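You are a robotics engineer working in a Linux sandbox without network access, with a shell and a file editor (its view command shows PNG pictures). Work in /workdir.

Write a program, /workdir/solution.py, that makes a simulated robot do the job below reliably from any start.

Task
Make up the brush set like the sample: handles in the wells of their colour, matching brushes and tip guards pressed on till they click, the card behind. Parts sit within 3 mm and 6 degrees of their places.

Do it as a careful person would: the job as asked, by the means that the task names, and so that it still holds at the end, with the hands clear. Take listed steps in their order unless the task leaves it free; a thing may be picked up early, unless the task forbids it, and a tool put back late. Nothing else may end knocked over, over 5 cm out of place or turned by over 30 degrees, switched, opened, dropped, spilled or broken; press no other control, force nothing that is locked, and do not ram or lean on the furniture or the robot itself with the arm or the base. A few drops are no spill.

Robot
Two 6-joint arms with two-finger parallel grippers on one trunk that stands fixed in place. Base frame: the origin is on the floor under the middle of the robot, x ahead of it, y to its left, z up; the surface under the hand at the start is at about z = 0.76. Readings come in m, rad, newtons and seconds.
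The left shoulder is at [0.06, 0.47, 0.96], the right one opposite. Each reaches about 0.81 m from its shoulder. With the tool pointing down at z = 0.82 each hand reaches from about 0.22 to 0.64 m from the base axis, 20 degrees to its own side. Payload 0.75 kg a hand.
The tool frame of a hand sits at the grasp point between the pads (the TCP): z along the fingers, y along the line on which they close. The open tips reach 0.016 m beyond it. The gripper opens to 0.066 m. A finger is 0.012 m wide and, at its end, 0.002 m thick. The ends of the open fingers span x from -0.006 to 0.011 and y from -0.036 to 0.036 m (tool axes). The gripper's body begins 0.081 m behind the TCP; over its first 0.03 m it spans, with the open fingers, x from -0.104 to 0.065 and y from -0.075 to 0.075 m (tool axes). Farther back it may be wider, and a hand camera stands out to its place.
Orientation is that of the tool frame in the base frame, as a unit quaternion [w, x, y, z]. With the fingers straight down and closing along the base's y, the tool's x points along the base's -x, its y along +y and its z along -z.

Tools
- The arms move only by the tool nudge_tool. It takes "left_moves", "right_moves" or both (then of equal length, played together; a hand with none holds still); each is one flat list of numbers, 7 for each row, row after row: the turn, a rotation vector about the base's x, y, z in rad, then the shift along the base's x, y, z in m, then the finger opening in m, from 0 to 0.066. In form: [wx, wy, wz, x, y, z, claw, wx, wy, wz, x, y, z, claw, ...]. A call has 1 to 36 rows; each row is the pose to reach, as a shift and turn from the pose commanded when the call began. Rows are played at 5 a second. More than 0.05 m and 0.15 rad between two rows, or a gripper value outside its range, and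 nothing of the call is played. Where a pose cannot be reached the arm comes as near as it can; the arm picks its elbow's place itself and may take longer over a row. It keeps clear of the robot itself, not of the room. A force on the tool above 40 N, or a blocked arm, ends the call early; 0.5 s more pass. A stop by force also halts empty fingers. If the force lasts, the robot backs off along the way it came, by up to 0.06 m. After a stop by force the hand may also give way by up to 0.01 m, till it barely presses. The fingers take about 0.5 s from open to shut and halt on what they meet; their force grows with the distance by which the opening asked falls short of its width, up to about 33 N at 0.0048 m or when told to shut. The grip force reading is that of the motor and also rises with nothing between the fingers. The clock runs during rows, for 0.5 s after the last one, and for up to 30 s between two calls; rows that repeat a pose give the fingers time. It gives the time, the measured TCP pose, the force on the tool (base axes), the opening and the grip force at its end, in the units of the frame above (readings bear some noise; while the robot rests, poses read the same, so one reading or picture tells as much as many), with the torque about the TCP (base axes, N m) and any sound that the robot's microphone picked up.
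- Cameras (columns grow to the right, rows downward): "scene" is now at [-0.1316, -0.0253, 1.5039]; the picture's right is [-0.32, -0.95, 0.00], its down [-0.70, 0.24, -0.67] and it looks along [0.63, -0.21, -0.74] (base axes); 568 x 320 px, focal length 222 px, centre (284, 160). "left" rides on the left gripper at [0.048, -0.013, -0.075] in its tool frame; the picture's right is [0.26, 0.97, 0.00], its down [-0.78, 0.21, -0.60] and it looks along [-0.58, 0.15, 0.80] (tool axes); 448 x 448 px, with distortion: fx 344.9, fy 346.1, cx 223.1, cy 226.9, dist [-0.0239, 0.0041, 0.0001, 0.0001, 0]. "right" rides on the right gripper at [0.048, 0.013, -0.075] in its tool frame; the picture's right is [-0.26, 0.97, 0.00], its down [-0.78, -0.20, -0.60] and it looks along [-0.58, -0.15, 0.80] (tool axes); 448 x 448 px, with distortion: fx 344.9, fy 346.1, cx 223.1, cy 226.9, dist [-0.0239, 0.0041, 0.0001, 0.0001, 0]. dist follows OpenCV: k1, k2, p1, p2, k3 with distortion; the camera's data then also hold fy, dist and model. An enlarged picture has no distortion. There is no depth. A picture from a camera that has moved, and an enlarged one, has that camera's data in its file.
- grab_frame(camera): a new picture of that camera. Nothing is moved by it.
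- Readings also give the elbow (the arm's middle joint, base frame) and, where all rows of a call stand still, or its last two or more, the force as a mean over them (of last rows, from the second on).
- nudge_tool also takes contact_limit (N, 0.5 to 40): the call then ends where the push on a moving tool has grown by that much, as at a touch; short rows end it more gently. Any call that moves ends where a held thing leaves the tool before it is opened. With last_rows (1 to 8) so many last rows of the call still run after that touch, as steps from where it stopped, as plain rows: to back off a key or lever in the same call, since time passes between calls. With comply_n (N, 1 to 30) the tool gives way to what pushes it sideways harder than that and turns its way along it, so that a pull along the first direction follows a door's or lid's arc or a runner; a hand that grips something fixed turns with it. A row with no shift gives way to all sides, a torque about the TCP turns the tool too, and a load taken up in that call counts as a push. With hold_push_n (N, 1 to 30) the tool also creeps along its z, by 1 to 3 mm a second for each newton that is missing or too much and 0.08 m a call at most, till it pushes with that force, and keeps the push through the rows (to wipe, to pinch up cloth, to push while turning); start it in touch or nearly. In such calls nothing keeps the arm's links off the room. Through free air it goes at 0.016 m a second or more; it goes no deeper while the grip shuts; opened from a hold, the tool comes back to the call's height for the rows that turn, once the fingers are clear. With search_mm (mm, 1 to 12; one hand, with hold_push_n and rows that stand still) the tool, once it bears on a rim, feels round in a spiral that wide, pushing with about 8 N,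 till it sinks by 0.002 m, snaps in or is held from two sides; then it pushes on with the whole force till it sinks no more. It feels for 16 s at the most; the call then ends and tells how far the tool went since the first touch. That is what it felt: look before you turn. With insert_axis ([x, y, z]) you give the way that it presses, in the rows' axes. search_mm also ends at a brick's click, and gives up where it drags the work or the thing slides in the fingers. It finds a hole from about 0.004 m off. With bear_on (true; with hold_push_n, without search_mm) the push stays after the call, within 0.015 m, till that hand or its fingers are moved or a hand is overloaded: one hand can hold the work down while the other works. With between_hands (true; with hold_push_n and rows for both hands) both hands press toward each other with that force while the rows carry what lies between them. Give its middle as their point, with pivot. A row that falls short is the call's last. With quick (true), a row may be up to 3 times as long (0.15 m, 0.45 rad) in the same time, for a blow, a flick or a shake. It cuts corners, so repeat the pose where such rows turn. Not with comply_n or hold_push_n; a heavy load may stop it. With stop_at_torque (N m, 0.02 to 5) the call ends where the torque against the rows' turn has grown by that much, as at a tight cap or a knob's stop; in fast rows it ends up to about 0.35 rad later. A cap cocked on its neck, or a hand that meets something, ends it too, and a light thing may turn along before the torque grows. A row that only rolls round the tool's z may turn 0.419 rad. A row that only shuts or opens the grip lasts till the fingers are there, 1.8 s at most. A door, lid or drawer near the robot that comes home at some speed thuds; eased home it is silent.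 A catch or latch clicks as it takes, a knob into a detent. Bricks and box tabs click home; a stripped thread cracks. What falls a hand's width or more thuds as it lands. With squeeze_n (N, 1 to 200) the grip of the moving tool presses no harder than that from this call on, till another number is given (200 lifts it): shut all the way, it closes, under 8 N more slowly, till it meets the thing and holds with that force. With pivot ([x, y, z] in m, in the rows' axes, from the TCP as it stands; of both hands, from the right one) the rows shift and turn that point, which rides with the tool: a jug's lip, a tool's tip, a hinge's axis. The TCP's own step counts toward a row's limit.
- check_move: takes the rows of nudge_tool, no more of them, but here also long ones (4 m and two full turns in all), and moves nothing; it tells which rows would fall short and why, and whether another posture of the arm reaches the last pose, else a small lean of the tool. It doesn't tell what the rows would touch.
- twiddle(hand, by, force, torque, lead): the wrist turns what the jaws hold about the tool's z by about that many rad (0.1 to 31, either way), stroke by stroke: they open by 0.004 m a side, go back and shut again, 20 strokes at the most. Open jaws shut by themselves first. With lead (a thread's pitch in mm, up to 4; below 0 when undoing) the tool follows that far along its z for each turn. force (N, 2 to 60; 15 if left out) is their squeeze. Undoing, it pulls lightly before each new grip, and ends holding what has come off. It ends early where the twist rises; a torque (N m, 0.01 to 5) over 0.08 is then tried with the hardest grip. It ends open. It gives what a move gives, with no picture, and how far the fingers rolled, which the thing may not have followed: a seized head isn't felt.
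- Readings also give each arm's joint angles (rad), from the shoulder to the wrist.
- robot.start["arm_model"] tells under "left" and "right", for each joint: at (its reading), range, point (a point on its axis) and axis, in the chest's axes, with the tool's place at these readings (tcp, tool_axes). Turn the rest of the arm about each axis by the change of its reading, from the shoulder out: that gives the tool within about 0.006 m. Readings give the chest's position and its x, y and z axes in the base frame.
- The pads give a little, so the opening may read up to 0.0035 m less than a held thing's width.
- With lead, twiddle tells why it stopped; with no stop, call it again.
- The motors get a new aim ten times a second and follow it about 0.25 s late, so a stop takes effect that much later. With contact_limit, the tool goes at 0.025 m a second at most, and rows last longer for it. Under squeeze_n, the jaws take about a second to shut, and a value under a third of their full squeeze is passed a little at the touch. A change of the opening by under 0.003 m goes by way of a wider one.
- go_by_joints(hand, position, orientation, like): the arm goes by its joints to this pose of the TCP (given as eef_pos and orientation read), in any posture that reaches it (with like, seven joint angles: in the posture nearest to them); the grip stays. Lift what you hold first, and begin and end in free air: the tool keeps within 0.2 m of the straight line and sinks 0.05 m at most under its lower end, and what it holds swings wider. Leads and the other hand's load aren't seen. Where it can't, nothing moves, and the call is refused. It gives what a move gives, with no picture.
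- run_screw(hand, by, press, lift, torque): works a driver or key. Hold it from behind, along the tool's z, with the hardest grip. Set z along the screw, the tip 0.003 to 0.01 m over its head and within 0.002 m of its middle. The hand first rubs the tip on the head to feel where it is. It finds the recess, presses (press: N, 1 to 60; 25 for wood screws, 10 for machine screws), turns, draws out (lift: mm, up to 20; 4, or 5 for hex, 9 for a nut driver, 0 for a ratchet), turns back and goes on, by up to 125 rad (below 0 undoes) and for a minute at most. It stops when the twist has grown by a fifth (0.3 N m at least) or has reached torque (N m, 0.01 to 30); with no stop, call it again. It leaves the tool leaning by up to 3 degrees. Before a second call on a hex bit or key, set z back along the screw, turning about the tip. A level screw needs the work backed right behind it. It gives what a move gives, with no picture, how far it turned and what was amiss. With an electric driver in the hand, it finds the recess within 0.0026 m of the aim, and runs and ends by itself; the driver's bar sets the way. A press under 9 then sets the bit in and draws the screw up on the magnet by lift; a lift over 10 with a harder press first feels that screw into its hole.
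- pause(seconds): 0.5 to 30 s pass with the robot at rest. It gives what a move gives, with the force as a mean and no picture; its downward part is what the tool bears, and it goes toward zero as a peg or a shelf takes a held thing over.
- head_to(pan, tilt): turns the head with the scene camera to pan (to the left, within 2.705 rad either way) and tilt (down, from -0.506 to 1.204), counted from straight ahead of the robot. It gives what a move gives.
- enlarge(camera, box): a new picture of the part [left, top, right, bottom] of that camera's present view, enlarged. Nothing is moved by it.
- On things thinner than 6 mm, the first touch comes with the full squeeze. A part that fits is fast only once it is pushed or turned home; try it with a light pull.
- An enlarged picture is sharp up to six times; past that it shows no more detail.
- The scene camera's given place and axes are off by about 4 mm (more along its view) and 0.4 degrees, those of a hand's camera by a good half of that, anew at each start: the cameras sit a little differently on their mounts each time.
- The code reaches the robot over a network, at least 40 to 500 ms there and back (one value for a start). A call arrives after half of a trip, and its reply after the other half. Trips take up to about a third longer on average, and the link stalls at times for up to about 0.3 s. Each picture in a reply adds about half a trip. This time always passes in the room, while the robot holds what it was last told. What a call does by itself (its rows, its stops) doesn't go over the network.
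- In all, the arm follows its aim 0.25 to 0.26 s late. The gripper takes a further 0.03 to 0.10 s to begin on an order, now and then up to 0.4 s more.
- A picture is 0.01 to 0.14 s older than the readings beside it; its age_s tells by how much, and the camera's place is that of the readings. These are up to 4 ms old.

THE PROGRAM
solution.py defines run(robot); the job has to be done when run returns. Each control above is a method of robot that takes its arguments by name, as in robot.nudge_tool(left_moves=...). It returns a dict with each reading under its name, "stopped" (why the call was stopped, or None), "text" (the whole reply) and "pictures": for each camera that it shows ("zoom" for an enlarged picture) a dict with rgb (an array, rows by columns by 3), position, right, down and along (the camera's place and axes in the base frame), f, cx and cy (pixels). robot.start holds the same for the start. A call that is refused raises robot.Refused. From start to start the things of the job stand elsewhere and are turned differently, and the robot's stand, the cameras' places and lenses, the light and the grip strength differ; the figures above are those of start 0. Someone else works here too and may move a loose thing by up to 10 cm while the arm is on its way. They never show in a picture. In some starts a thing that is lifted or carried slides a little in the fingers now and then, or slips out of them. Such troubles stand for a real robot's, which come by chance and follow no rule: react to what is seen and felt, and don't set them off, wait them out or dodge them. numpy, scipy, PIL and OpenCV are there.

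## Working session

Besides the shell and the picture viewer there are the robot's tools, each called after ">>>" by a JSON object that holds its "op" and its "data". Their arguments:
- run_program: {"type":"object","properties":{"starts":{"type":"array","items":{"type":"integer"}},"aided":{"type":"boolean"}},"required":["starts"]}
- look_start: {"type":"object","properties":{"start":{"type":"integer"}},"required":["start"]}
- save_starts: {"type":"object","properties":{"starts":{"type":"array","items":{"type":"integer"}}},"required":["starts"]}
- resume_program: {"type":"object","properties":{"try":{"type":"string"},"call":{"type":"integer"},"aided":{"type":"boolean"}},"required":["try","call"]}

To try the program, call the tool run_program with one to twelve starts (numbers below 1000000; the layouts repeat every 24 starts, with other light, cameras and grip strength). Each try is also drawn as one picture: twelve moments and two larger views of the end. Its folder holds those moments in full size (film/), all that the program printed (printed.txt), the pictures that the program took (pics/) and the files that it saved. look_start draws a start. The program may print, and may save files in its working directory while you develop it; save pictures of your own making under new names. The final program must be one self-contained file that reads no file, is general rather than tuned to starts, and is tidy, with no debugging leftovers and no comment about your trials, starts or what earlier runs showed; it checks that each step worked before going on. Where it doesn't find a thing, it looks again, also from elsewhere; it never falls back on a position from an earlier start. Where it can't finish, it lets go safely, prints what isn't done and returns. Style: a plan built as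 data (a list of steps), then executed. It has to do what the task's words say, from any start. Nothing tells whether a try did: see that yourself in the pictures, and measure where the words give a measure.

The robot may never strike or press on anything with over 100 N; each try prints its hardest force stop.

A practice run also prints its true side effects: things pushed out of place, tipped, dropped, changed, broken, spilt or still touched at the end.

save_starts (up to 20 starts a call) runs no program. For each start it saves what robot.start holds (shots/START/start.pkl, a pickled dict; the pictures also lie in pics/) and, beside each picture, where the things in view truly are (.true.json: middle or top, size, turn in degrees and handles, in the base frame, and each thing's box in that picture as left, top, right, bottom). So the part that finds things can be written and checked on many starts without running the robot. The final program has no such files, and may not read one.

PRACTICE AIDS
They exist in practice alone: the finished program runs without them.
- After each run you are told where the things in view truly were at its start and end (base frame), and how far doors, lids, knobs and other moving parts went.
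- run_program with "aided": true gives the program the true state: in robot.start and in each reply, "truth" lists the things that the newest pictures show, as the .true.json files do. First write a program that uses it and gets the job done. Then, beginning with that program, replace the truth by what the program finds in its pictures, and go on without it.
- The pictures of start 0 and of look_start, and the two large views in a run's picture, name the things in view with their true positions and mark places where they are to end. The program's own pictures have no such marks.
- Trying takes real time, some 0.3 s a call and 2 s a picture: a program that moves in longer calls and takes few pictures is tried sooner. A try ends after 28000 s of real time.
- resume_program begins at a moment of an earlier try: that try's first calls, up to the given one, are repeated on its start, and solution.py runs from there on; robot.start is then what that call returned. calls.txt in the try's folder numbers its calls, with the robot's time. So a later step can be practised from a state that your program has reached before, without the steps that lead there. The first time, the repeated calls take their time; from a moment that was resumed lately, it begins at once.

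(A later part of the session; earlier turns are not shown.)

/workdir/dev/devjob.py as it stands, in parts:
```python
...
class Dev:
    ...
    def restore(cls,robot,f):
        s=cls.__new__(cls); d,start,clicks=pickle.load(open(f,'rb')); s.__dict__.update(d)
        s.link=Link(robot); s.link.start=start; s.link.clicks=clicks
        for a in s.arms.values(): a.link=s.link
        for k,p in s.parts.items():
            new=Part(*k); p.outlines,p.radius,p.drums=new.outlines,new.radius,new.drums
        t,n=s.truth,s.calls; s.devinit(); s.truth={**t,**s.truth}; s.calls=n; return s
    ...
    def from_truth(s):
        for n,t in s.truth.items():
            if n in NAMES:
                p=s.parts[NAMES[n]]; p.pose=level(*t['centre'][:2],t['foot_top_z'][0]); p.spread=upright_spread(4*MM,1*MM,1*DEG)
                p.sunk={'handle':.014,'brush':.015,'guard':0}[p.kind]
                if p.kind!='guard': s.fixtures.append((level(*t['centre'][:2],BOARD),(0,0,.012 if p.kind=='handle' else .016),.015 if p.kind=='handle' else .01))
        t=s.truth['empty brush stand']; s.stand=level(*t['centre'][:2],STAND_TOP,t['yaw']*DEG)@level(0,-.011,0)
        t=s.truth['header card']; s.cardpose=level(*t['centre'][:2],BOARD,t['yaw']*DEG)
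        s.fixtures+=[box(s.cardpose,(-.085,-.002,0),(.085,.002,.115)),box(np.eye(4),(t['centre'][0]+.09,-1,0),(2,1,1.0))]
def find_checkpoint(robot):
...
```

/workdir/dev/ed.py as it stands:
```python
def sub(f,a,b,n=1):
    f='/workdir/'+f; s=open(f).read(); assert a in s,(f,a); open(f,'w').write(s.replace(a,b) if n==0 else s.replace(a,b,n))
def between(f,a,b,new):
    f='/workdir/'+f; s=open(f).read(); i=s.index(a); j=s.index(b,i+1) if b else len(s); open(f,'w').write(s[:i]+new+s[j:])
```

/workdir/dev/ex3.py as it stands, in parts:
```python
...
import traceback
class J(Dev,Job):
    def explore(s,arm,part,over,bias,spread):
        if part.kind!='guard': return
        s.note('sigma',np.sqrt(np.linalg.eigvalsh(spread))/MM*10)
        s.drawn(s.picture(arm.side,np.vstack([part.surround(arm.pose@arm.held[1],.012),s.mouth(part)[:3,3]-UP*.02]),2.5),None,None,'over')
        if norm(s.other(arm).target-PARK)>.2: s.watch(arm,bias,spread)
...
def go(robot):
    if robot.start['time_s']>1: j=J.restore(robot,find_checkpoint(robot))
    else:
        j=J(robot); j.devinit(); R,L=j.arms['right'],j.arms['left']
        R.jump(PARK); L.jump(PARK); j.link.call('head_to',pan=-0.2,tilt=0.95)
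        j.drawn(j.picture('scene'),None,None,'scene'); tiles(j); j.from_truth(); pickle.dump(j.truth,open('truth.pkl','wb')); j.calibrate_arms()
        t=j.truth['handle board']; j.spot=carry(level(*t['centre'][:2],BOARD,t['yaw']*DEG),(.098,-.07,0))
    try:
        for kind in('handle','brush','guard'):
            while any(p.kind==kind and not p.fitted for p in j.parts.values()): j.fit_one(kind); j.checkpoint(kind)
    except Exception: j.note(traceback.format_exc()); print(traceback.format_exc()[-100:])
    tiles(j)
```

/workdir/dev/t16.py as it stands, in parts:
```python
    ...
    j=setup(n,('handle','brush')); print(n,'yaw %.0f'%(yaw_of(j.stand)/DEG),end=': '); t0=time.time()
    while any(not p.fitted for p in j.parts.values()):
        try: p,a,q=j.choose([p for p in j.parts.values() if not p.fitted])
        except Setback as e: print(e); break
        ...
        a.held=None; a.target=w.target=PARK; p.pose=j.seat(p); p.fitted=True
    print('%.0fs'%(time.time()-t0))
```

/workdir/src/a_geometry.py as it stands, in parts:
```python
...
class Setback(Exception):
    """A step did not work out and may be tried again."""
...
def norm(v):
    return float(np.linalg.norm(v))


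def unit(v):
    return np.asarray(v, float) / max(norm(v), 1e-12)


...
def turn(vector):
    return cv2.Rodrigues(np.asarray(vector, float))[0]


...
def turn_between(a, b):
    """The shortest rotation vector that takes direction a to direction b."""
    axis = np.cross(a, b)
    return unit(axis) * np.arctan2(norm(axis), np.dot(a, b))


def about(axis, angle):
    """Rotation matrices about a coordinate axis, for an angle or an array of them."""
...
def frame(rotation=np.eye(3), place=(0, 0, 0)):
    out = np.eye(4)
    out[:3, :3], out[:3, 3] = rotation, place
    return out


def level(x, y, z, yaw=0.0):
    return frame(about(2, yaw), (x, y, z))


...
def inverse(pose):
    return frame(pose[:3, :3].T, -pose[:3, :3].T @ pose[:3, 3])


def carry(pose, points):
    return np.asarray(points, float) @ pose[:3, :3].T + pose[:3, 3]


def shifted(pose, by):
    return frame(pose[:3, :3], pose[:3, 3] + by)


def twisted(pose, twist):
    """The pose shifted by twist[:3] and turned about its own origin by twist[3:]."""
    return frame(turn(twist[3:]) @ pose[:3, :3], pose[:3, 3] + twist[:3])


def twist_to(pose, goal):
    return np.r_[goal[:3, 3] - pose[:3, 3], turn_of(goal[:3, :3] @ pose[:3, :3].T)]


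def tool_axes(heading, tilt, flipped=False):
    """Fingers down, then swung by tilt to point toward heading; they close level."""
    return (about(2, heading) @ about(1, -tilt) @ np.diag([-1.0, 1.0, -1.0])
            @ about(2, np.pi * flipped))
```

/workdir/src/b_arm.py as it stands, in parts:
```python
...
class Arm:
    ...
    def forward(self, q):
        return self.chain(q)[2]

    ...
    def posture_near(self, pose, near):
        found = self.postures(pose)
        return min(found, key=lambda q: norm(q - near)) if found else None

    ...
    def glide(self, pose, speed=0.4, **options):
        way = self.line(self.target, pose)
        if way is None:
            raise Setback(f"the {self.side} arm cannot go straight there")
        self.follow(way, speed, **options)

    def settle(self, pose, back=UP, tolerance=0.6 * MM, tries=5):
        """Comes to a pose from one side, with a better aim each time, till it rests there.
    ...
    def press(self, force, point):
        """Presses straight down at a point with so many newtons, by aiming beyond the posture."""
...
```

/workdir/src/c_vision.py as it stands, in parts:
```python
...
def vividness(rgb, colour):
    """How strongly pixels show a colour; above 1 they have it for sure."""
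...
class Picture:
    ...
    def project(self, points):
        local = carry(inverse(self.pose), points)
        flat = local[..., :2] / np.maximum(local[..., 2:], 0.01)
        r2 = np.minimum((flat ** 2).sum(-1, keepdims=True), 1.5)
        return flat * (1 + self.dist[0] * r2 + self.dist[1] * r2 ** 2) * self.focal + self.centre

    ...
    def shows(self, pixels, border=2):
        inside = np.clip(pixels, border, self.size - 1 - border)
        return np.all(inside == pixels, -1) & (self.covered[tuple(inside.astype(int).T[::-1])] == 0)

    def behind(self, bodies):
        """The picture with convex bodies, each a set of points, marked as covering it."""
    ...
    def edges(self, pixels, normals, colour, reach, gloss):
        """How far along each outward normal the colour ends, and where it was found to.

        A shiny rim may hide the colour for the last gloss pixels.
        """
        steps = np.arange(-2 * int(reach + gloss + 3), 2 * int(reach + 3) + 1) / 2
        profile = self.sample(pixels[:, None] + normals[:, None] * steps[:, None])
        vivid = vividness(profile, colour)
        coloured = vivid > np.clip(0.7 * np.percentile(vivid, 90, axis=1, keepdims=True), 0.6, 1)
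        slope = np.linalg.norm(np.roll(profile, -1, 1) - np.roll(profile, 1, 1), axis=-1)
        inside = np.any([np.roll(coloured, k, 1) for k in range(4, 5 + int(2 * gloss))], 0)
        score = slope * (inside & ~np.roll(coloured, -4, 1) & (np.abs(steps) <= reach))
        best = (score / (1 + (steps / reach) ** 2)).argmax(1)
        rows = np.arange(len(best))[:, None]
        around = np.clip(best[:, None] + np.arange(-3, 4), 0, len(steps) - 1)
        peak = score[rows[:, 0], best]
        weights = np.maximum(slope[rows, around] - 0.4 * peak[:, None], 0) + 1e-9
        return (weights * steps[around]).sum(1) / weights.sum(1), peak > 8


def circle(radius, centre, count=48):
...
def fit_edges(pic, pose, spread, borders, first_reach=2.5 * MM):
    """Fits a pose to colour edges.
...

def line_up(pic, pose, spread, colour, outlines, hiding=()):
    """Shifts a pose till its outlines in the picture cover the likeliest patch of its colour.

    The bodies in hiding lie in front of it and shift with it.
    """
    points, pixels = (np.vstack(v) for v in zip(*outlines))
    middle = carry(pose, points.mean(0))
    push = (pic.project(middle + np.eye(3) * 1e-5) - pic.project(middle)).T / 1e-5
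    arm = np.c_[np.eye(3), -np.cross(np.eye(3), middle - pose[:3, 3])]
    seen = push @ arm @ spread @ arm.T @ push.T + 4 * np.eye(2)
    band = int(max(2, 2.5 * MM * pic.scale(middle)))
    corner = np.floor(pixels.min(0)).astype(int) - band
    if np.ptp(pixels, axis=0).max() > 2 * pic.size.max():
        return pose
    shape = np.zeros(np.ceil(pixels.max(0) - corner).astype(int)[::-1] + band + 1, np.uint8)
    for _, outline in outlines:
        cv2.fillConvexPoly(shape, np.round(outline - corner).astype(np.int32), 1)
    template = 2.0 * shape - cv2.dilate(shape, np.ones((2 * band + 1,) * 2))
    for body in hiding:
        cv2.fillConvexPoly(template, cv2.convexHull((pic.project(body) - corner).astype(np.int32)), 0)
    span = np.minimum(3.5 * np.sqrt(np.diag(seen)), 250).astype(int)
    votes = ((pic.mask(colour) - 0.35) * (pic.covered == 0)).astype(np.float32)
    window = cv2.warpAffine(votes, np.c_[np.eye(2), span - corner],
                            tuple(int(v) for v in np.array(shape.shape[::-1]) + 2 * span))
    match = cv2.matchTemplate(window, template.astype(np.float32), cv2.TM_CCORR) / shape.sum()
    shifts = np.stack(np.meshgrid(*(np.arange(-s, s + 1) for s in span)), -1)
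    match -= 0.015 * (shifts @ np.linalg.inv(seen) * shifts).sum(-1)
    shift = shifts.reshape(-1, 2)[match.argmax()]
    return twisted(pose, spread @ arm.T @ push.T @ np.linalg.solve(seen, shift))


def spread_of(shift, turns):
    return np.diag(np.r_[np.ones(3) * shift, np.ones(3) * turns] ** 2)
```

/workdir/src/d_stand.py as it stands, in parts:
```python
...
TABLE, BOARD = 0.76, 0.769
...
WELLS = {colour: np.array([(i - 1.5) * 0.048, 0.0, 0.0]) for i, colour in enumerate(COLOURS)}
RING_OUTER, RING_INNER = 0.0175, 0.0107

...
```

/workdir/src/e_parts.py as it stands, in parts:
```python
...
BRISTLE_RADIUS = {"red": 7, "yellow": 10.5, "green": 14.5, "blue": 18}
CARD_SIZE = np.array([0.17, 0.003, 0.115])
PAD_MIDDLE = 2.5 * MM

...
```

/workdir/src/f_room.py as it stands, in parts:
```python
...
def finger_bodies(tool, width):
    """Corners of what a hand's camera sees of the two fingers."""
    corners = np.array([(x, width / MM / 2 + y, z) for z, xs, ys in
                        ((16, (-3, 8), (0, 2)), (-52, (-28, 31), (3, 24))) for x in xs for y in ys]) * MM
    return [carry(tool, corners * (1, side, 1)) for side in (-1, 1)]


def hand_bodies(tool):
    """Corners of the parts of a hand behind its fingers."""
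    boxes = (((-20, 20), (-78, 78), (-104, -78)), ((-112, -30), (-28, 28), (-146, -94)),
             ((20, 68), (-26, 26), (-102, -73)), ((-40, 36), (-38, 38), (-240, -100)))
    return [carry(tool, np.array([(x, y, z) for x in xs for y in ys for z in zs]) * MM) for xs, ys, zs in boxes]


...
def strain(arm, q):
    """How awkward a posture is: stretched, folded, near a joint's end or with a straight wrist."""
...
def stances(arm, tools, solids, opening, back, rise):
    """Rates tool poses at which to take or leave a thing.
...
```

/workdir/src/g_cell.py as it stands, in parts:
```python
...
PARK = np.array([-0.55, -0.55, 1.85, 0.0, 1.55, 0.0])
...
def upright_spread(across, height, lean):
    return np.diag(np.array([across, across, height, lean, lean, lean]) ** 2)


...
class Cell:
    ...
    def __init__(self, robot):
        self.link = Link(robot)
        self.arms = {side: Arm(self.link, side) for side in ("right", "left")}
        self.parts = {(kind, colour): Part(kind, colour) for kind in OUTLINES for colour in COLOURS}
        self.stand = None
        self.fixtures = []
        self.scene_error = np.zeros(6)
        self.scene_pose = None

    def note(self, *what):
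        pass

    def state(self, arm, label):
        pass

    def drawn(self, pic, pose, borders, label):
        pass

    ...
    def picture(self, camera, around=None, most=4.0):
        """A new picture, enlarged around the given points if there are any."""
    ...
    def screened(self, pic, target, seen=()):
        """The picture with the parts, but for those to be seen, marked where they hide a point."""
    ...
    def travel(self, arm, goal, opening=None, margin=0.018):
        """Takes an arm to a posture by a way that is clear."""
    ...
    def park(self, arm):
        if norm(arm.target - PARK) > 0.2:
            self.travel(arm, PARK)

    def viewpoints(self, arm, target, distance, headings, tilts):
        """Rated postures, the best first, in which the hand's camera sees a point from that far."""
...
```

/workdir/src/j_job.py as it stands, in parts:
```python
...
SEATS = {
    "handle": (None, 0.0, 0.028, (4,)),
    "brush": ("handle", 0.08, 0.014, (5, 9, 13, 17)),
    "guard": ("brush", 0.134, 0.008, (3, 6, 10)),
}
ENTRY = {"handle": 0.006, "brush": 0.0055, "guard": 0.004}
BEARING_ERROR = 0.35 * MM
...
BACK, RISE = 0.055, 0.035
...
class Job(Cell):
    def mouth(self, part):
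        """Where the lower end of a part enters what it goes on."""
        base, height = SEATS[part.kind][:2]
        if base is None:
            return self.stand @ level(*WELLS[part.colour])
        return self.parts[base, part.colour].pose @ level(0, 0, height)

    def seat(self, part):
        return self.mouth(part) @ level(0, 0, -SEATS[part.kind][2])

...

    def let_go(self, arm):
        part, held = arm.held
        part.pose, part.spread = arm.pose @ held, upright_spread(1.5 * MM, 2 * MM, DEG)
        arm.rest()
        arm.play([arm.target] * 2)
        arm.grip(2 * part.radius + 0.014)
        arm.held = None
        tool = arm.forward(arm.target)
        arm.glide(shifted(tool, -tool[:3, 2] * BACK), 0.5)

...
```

View /workdir/v.png

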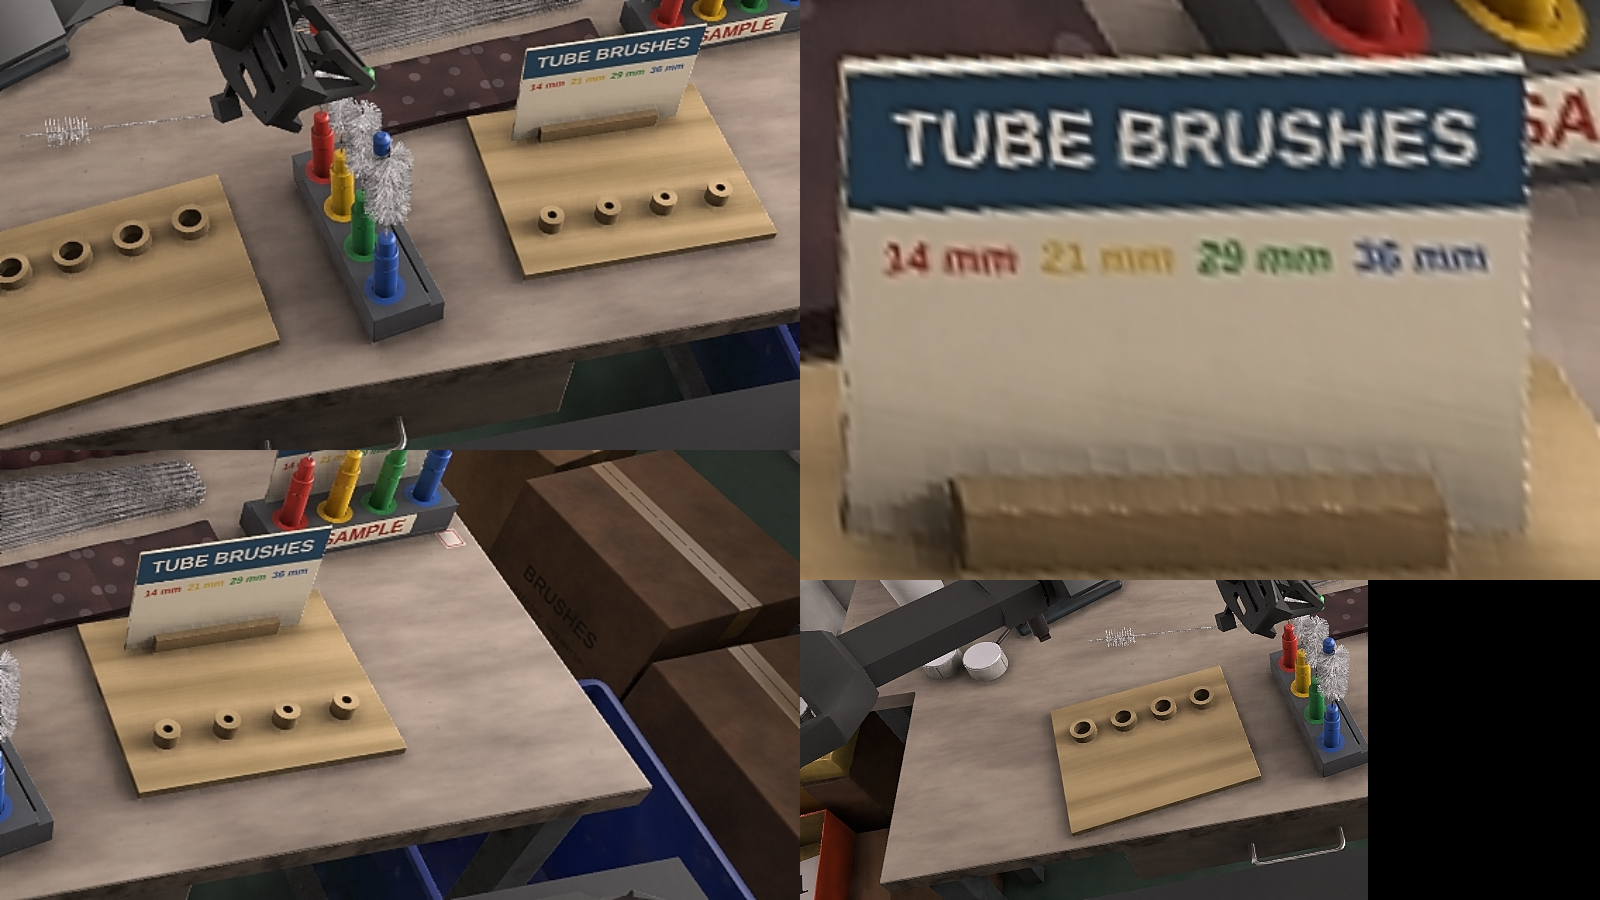

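```bash
cd /workdir/dev; python3 - <<'E'
from ed import *
between('src/c_vision.py','        vivid = vividness(profile','        best = (score','''        slope = np.linalg.norm(np.roll(profile, -1, 1) - np.roll(profile, 1, 1), axis=-1)
        score = slope * (np.abs(steps) <= reach)
        if colour:
            vivid = vividness(profile, colour)
            coloured = vivid > np.clip(0.7 * np.percentile(vivid, 90, axis=1, keepdims=True), 0.6, 1)
            score *= np.any([np.roll(coloured, k, 1) for k in range(4, 5 + int(2 * gloss))], 0)
            score *= ~np.roll(coloured, -4, 1)
        else:
            score = np.minimum(score, 30 + 0.05 * score) * (slope >= np.maximum(np.roll(slope, 1, 1), np.roll(slope, -1, 1)))
            slope = np.minimum(slope, 30 + 0.05 * slope)
''')
sub('src/c_vision.py','''        A shiny rim may hide the colour for the last gloss pixels.''','''        A shiny rim may hide the colour for the last gloss pixels. With no colour, any edge will do.''')
sub('src/c_vision.py','''def spread_of(''','''def snap_to_edges(pic, poses, spread, borders):
    """Of some poses, each free to shift across the picture, the one whose borders lie on edges best."""
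    blurred, best = cv2.GaussianBlur(pic.values, (0, 0), 1.0), (-np.inf, poses[0])
    slopes = np.stack([cv2.Sobel(blurred, cv2.CV_32F, *order) / 8 for order in ((1, 0), (0, 1))], -1)
    for rank, pose in enumerate(poses):
        (_, here, there), = borders(pic, pose)
        pixels = pic.project(carry(pose, here))
        normals = (pic.project(carry(pose, there)) - pixels)[:, ::-1] * [1, -1]
        shown = pic.shows(pixels, 4)
        if shown.sum() > 20:
            pixels, normals = pixels[shown], normals[shown] / np.linalg.norm(normals[shown], axis=1)[:, None]
            shifts, costs, twists = likely_shifts(pic, pose, spread, carry(pose, here.mean(0)), 25)
            shifts, costs = shifts.reshape(-1, 2), costs.ravel()
            at = np.clip(np.round(pixels + shifts[:, None]).astype(int), 0, pic.size - 1)
            across = np.linalg.norm((slopes[at[..., 1], at[..., 0]] * normals[:, None]).sum(-1), axis=-1)
            match = np.minimum(across / 8, 1).mean(1) - 0.01 * costs - 0.002 * rank
            if match.max() > best[0]:
                best = match.max(), twisted(pose, twists @ shifts[match.argmax()])
    return best[1]


def spread_of(''')
s=open('/workdir/src/c_vision.py').read()
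s=s.replace('''def line_up(''','''def likely_shifts(pic, pose, spread, point, most):
    """A grid of the shifts in the picture that a point of an unsure pose may have.

    Also returns how unlikely each is, and the matrix that turns a shift into the pose's twist.
    """
    push = (pic.project(point + np.eye(3) * 1e-5) - pic.project(point)).T / 1e-5
    push = push @ np.c_[np.eye(3), -np.cross(np.eye(3), point - pose[:3, 3])]
    seen = push @ spread @ push.T + 4 * np.eye(2)
    span = np.minimum(3.5 * np.sqrt(np.diag(seen)), most).astype(int)
    shifts = np.stack(np.meshgrid(*(np.arange(-s, s + 1) for s in span)), -1)
    return shifts, (shifts @ np.linalg.inv(seen) * shifts).sum(-1), spread @ push.T @ np.linalg.inv(seen)


def line_up(''')
a=s.index('    push = (pic.project(middle + np.eye(3)'); b=s.index('    band = int(max(2')
s=s[:a]+'    shifts, costs, twists = likely_shifts(pic, pose, spread, middle, 250)\n'+s[b:]
s=s.replace("    span = np.minimum(3.5 * np.sqrt(np.diag(seen)), 250).astype(int)\n","    span = shifts[-1, -1]\n")
a=s.index('    shifts = np.stack(np.meshgrid(*(np.arange(-s, s + 1) for s in span)), -1)\n    match -='); b=s.index('def snap_to_edges')
s=s[:a]+'    return twisted(pose, twists @ shifts.reshape(-1, 2)[(match - 0.015 * costs).argmax()])\n\n\n'+s[b:]
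open('/workdir/src/c_vision.py','w').write(s)
sub('src/e_parts.py','CARD_SIZE = np.array([0.17, 0.003, 0.115])\n','')
open('/workdir/src/e_parts.py','a').write('''class Card:
    """The card: x along its lower edge from the middle, z up, and its print toward -y."""

    kind, colour, name, radius = "card", None, "card", 1.5 * MM
    LOW, HIGH, BAND = (-0.085, -0.0015, 0), (0.085, 0.0015, 0.115), 0.0815

    def __init__(self):
        self.pose = self.spread = None
        self.fitted, self.sunk = False, 0.014

    def corners(self, above=0.0):
        return np.array([(x, y, z) for x in (self.LOW[0], self.HIGH[0]) for y in (self.LOW[1], self.HIGH[1])
                         for z in (above, self.HIGH[2])])

    def solids(self, pose):
        return [box(pose, self.LOW, self.HIGH)]

    def spheres(self):
        return np.array([(x, 0, z, 3 * MM) for x in np.linspace(-0.083, 0.083, 13)
                         for z in np.linspace(0.002, 0.113, 7)])

    def bodies(self, pose):
        return [carry(pose, self.corners(self.sunk))]

    def surround(self, pose, margin):
        return carry(pose, self.corners() + np.sign(self.corners() - (0, 0, 0.05)) * margin)

    def borders(self, above=0.0):
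        """Its outline in a picture and, where the print shows, the lower edge of the band."""
        def borders(pic, pose):
            corners = self.corners(above)
            order = cv2.convexHull(pic.project(carry(pose, corners)).astype(np.float32), returnPoints=False)[:, 0]
            lines = [(a, b) for a, b in zip(corners[order], corners[np.roll(order, -1)])
                     if norm(b - a) > 0.01 and not (above and a[2] == b[2] == above)]
            if carry(inverse(pose), pic.pose[:3, 3])[1] < 0:
                lines.append([np.array([x, self.LOW[1], self.BAND]) for x in (self.LOW[0], self.HIGH[0])])
            paths = [np.linspace(a, b, int(norm(b - a) / 0.004)) for a, b in lines]
            return [(None, np.vstack([p[:-1] for p in paths]), np.vstack([p[1:] for p in paths]))]
        return borders


''')
sub('src/g_cell.py','''        self.stand = None
''','''        self.card = self.parts["card", None] = Card()
        self.stand = None
''')
sub('src/j_job.py','''        base, height = SEATS[part.kind][:2]
''','''        if part.kind == "card":
            return self.stand @ level(0, SLOT_Y, -LEDGE)
        base, height = SEATS[part.kind][:2]
''')
sub('src/j_job.py','''(3, 6, 10)),
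''','''(3, 6, 10)),
    "card": (None, 0.0, 0.018, (2,)),
''')
sub('src/d_stand.py','RING_OUTER, RING_INNER =','SLOT_Y, LEDGE = 0.032, 0.007          # the slot lies in a ledge below the top, against the step\nRING_OUTER, RING_INNER =')
E
cat > ../src/k_card.py <<'E'
# ---------------------------------------------------------------- the card

CARD_GRIP = np.array([0.07, 0.0, 0.1])          # from a top corner, so that the hand is clear of the brushes
CARD_TILTS = {45: 0, 55: 0.1, 35: 0.3, 65: 0.4, 25: 1, 78: 1.5}

# The way into the slot, for the lower corner at the hand's end of the card: mm toward the far end,
# behind the slot and above the ledge; degrees that the far end dips, and that it leads toward the step.
CARD_WAY = (
    ("above the ledge", -3.0, 6.0, 22.0, 3.0, 1.0),
    ("far corner on the ledge", -3.0, 6.0, 3.5, 3.0, 1.0),
    ("against the step", -3.0, -2.0, 3.5, 3.0, 1.0),
    ("far corner in the slot", -3.0, -2.0, 3.0, 5.0, 1.0),
    ("far corner at the slot's end", 1.0, -1.5, 3.0, 5.0, 0.5),
    ("near corner in the slot", 1.0, -1.0, -6.0, 3.0, 0.0),
)


class CardJob(Job):

    def sight_card(self, camera, pose, spread, dips=(0,)):
        """The card's pose as a camera sees it; it may have turned by some dips in the fingers."""
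        card, holder = self.card, next((a for a in self.arms.values() if a.held), None)
        pic = self.screened(self.picture(camera, card.surround(pose, 0.02), 6), carry(pose, UP * 0.06), [card])
        poses = [pose]
        if holder:
            pic = pic.behind(finger_bodies(holder.pose, 0.008) + hand_bodies(holder.pose))
            poses = [shifted(holder.pose, 0) @ frame(about(1, dip * DEG)) @ inverse(holder.pose) @ pose for dip in dips]
        borders = card.borders(card.sunk)
        pose, _, share = fit_edges(pic, snap_to_edges(pic, poses, spread, borders), spread, borders, 1.5 * MM)
        self.drawn(pic, pose, borders, f"card {share:.2f}")
        if share < 0.5:
            raise Setback("the card is not where it should be")
        return pose

    def card_view(self, arm, pose):
        """A posture in which a hand's camera sees a face of the card."""
        middle, eye, rated = carry(pose, UP * 0.06), self.eye(arm.side), []
        marks = carry(pose, self.card.spheres()[:, :3])
        other = self.other(arm)
        for cost, q in self.viewpoints(arm, middle, 0.3, range(-70, 71, 10), (30, 45, 60)):
            tool = arm.forward(q)
            eye.pose = tool @ arm.mount
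            view = eye.behind(finger_bodies(tool, FULL_OPEN) + hand_bodies(other.pose))
            shown = self.screened(view, middle, [self.card]).shows(view.project(marks), 10).mean()
            facing = abs(unit(middle - eye.pose[:3, 3]) @ pose[:3, 1])
            rated.append((0.1 * cost - 2 * shown - min(facing, 0.7) * 3, len(rated), q))
        if not rated:
            raise Setback("the card cannot be looked at")
        return min(rated)[2]

    def choose_card_grip(self):
        """The arm, the card's end (1 or -1), and the postures in which to take and to leave it."""
        plans = []
        for arm in self.arms.values():
            solids = self.solids(arm, [self.card], BOARD, PARK)
            for end in (1, -1):
                for tilt, cost in CARD_TILTS.items():
                    axes = tool_axes(np.pi * (end > 0), tilt * DEG)
                    grasp = frame(axes, CARD_GRIP * (end, 1, 1) - axes @ (PAD_MIDDLE, 0, 0.007))
                    taking = stances(arm, [self.card.pose @ grasp], solids, 0.03, BACK, RISE)
                    leaving = stances(arm, [self.seat(self.card) @ grasp], solids, 0.007, BACK, 0.024)
                    if taking and leaving:
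                        plans.append((cost + taking[0][0] + leaving[0][0], len(plans), arm, end, taking[0][2], leaving[0][2]))
        if not plans:
            raise Setback("no hand can bring the card to the slot")
        self.note("plan card", min(plans)[2].side, min(plans)[0], *min(plans)[3:])
        return min(plans)[2:]

    def take_card(self, arm, q):
        card = self.card
        grasp = inverse(card.pose) @ arm.forward(q)
        self.travel(arm, self.card_view(arm, card.pose), FULL_OPEN)
        before = card.pose
        card.pose = self.sight_card(arm.side, card.pose, np.diag((np.array([4, 4, 1, 1, 0.2, 1.5]) * UNITS) ** 2))
        self.note("card", card.pose[:3, 3], twist_to(before, card.pose) / UNITS)
        tool = card.pose @ grasp
        self.travel(arm, arm.posture_near(shifted(tool, -tool[:3, 2] * BACK), q), 0.03)
        arm.settle(shifted(tool, -tool[:3, 2] * 0.014), -tool[:3, 2], 1.2 * MM, 3)
        arm.glide(tool, 0.2)
        self.state(arm, "at")
        arm.grip(0)
        self.state(arm, "shut")
        if not 0.8 * MM < arm.width < 5 * MM:
            raise Setback("the card is not in the hand")
        arm.held, card.sunk = (card, flat_in_grip(inverse(arm.pose) @ card.pose)), 0.0
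        arm.glide(shifted(tool, UP * RISE), 0.2)
        self.state(arm, "up")

    def sight_held_card(self, arm):
        card, held = arm.held
        pose = arm.pose @ held
        seen = self.sight_card(self.other(arm).side, pose, upright_spread(2 * MM, 3 * MM, DEG),
                               sorted(np.arange(-15, 16, 1.5), key=abs))
        self.note("card seen", twist_to(inverse(self.stand) @ pose, inverse(self.stand) @ seen) / UNITS,
                  "off seat", twist_to(np.eye(4), inverse(self.seat(card)) @ seen) / UNITS)
        arm.held = card, flat_in_grip(inverse(arm.pose) @ seen)
        return seen

    def slot_card(self, arm, end, q):
        card = self.card

        def tool_at(toward, behind, above, dip, lead):
            corner = level(end * (0.085 - toward * MM), behind * MM, above * MM, end * lead * DEG)
            return (self.mouth(card) @ corner @ frame(about(1, -end * dip * DEG)) @ level(-end * 0.085, 0, 0)
                    @ inverse(arm.held[1]))

        self.travel(arm, arm.posture_near(tool_at(-3, 20, 25, 3, 0), q), margin=0.012)
        self.travel(self.other(arm), self.card_view(self.other(arm), arm.pose @ arm.held[1]), FULL_OPEN, 0.03)
        self.sight_held_card(arm)
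        for name, *place in CARD_WAY:
            arm.glide(tool_at(*place), 0.1)
            self.explore_card(arm, name)
        arm.glide(tool_at(0.5, -0.5, -SEATS["card"][2] / MM, 2, 0), 0.1)
        self.explore_card(arm, "down")
        arm.press(2, arm.pose[:3, 3])
        self.explore_card(arm, "press")
        arm.press(5, arm.pose[:3, 3])
        self.explore_card(arm, "press")
        arm.press(0, arm.pose[:3, 3])
        self.let_go(arm, 0.012)
        card.sunk = SEATS["card"][2] + LEDGE
        self.note("final", twist_to(np.eye(4), inverse(self.seat(card)) @ self.sight_card(
            self.other(arm).side, card.pose, upright_spread(2 * MM, 3 * MM, DEG))) / UNITS)
        card.fitted = True

    def fit_card(self):
        arm, end, taking, leaving = self.choose_card_grip()
        self.park(self.other(arm))
        self.take_card(arm, taking)
        self.slot_card(arm, end, leaving)


def flat_in_grip(held):
    """A card's pose in the tool frame, set into the plane between the pads."""
    normal = np.array([0, np.sign(held[1, 1]), 0])
    grip = carry(inverse(held), (0, 0, 0)) * (1, 0, 1)
    axes = turn(turn_between(held[:3, 1], normal)) @ held[:3, :3]
    return frame(axes, -axes @ grip)


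E
python3 - <<'E'
from ed import *
sub('src/j_job.py','def let_go(self, arm):','def let_go(self, arm, opening=None):')
sub('src/j_job.py','arm.grip(2 * part.radius + 0.014)','arm.grip(opening or 2 * part.radius + 0.014)')
sub('dev/ex3.py','class J(Dev,Job):','''class J(Dev,CardJob):
    def explore_card(s,arm,name):
        s.state(arm,name); h=arm.held
        try: s.sight_held_card(arm)
        except Setback as e: s.note(e)
        arm.held=h; s.drawn(s.picture(arm.side),None,None,name)''')
sub('dev/ex3.py',"    except Exception:","        j.fit_card()\n    except Exception:")
sub('dev/devjob.py',"s.fixtures+=[box(s.cardpose,(-.085,-.002,0),(.085,.002,.115)),","s.card.pose=s.cardpose; s.fixtures+=[")
sub('dev/devjob.py',"        for k,p in s.parts.items():\n","""        if not hasattr(s,'card'):
            s.card=s.parts['card',None]=Card(); s.card.pose=shifted(s.cardpose,[-.004,.004,0]); s.fixtures.pop(-2)
        for k,p in s.parts.items():
            if k[0]=='card': continue
""")
sub('dev/t16.py',"while any(not p.fitted for p in j.parts.values()):","L=lambda:[p for p in j.parts.values() if p.kind=='guard' and not p.fitted and p.pose is not None]\n    while L():")
sub('dev/t16.py',"[p for p in j.parts.values() if not p.fitted])","L())")
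sub('dev/t16.py',"    print('%.0fs'","""    try: a,e,q0,q1=j.choose_card_grip(); print('card',a.side,e,'%.0f'%(np.arccos(-a.forward(q0)[2,2])/DEG),'%.1f %.1f'%(strain(a,q0),strain(a,q1)),end=' ')
    except Setback as e: print(e,end='')
    print('%.0fs'""")
E
(python3 t16.py $(seq 0 11) > /tmp/a.txt &  python3 t16.py $(seq 12 23) > /tmp/b.txt; wait); cat /tmp/a.txt /tmp/b.txt
```

```text
0 yaw 155: bR30/2/0.5 rR30/3/0.6 yR40/2/0.7 relay gR20/2/0.6 no hand can bring the card to the slot14s
1 yaw -42: rR30/2/0.5 bR30/2/0.6 yR40/2/0.5 relay gR20/2/0.5 no hand can bring the card to the slot15s
2 yaw -173: bR30/2/0.5 rR30/2/0.6 yR30/2/0.5 gL50/2/0.6 no hand can bring the card to the slot13s
3 yaw -172: bR30/2/0.5 rR30/2/0.5 yL40/2/0.6 gL40/2/0.6 no hand can bring the card to the slot12s
4 yaw 53: bR30/2/0.5 yR30/2/0.5 rR30/2/0.5 relay gR20/2/0.5 no hand can bring the card to the slot11s
5 yaw -170: bR30/2/0.5 yR30/2/0.6 rR20/2/0.5 gL50/2/0.5 no hand can bring the card to the slot13s
6 yaw 142: rR20/2/0.5 bR30/2/0.5 no hand can bring the card to the slot6s
7 yaw 123: rR30/2/0.6 bR30/2/0.5 yR40/2/0.6 gL50/2/0.5 no hand can bring the card to the slot15s
8 yaw 153: bL30/2/0.5 rR30/2/0.5 gL50/2/0.5 relay yR30/2/0.5 no hand can bring the card to the slot16s
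12 yaw 102: bL30/2/0.5 rR30/2/0.6 gL40/2/0.5 relay yR30/2/0.5 card right -1 35 0.3 0.2 16s
13 yaw -91: bR30/2/0.6 rL30/2/0.5 yR40/2/0.6 no hand can bring the card to the slot10s
14 yaw 11: bR30/2/0.5 rR20/2/0.5 yR40/2/0.5 gL50/2/0.5 card right -1 65 0.4 0.3 13s
15 yaw 133: yR30/2/0.5 bR20/2/0.5 rR20/2/0.5 gR40/2/0.6 no hand can bring the card to the slot15s
16 yaw -119: rR30/2/0.5 bR40/2/0.5 yL50/2/0.5 gL50/2/0.5 no hand can bring the card to the slot12s
17 yaw -93: rR30/2/0.5 bR30/2/0.6 yR40/2/0.6 relay gR20/2/0.6 no hand can bring the card to the slot12s
18 yaw -86: bR30/2/0.7 rR30/2/0.5 yR40/2/0.6 relay gR20/2/0.6 no hand can bring the card to the slot14s
19 yaw -15: rR30/2/0.5 bR30/2/0.6 yR40/2/0.6 gL50/2/0.6 card right -1 45 0.3 0.3 13sTraceback (most recent call last):
  File "/workdir/dev/t16.py", line 13, in <module>
    j=setup(n,('handle','brush')); print(n,'yaw %.0f'%(yaw_of(j.stand)/DEG),end=': '); t0=time.time()
  File "/workdir/dev/t16.py", line 7, in setup
    t=j.truth['handle board']; j.spot=carry(level(*t['centre'][:2],BOARD,t['yaw']*DEG),(.098,-.07,0))
      ~~~~~~~^^^^^^^^^^^^^^^^
KeyError: 'handle board'
Traceback (most recent call last):
  File "/workdir/dev/t16.py", line 13, in <module>
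    j=setup(n,('handle','brush')); print(n,'yaw %.0f'%(yaw_of(j.stand)/DEG),end=': '); t0=time.time()
  File "/workdir/dev/t16.py", line 7, in setup
    t=j.truth['handle board']; j.spot=carry(level(*t['centre'][:2],BOARD,t['yaw']*DEG),(.098,-.07,0))
      ~~~~~~~^^^^^^^^^^^^^^^^
KeyError: 'handle board'
```

```bash
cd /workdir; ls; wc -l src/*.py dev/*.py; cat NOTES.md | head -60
```

```text
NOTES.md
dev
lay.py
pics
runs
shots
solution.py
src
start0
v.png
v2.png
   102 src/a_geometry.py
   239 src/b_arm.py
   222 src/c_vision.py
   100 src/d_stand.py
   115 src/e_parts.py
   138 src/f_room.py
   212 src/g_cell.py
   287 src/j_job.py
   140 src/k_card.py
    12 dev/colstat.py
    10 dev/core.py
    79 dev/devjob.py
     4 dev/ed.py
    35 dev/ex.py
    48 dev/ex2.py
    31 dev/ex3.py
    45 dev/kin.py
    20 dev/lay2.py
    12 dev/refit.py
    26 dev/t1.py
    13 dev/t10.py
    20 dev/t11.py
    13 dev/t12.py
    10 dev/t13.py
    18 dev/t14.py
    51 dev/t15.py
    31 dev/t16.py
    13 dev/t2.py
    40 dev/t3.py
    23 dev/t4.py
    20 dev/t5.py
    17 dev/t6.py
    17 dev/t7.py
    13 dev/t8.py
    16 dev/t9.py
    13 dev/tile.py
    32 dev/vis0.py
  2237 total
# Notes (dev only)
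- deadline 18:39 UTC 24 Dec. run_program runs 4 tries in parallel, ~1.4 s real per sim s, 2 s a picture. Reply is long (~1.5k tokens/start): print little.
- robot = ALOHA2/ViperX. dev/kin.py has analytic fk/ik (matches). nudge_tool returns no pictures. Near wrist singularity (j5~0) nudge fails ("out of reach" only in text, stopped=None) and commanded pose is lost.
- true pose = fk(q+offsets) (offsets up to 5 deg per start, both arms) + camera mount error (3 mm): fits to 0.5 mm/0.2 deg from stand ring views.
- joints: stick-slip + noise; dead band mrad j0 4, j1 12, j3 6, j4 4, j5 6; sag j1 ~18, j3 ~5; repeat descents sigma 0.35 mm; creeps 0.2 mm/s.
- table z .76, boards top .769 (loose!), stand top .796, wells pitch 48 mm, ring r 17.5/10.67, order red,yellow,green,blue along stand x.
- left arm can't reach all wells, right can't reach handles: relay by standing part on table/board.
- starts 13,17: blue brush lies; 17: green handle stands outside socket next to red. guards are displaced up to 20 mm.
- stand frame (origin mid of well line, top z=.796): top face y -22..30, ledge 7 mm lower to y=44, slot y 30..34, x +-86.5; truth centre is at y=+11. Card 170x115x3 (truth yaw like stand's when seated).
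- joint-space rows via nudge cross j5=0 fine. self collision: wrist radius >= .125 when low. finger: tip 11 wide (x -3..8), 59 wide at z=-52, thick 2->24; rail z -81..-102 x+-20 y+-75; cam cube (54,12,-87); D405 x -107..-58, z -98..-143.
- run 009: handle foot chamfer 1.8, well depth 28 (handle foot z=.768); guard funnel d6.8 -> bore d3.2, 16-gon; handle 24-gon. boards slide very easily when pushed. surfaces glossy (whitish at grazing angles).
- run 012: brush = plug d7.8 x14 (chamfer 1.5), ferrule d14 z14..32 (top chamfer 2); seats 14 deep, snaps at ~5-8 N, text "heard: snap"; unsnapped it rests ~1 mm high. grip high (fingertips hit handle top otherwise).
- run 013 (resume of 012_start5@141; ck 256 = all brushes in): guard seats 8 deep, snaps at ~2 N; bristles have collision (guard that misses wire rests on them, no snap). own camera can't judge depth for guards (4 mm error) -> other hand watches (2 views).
```

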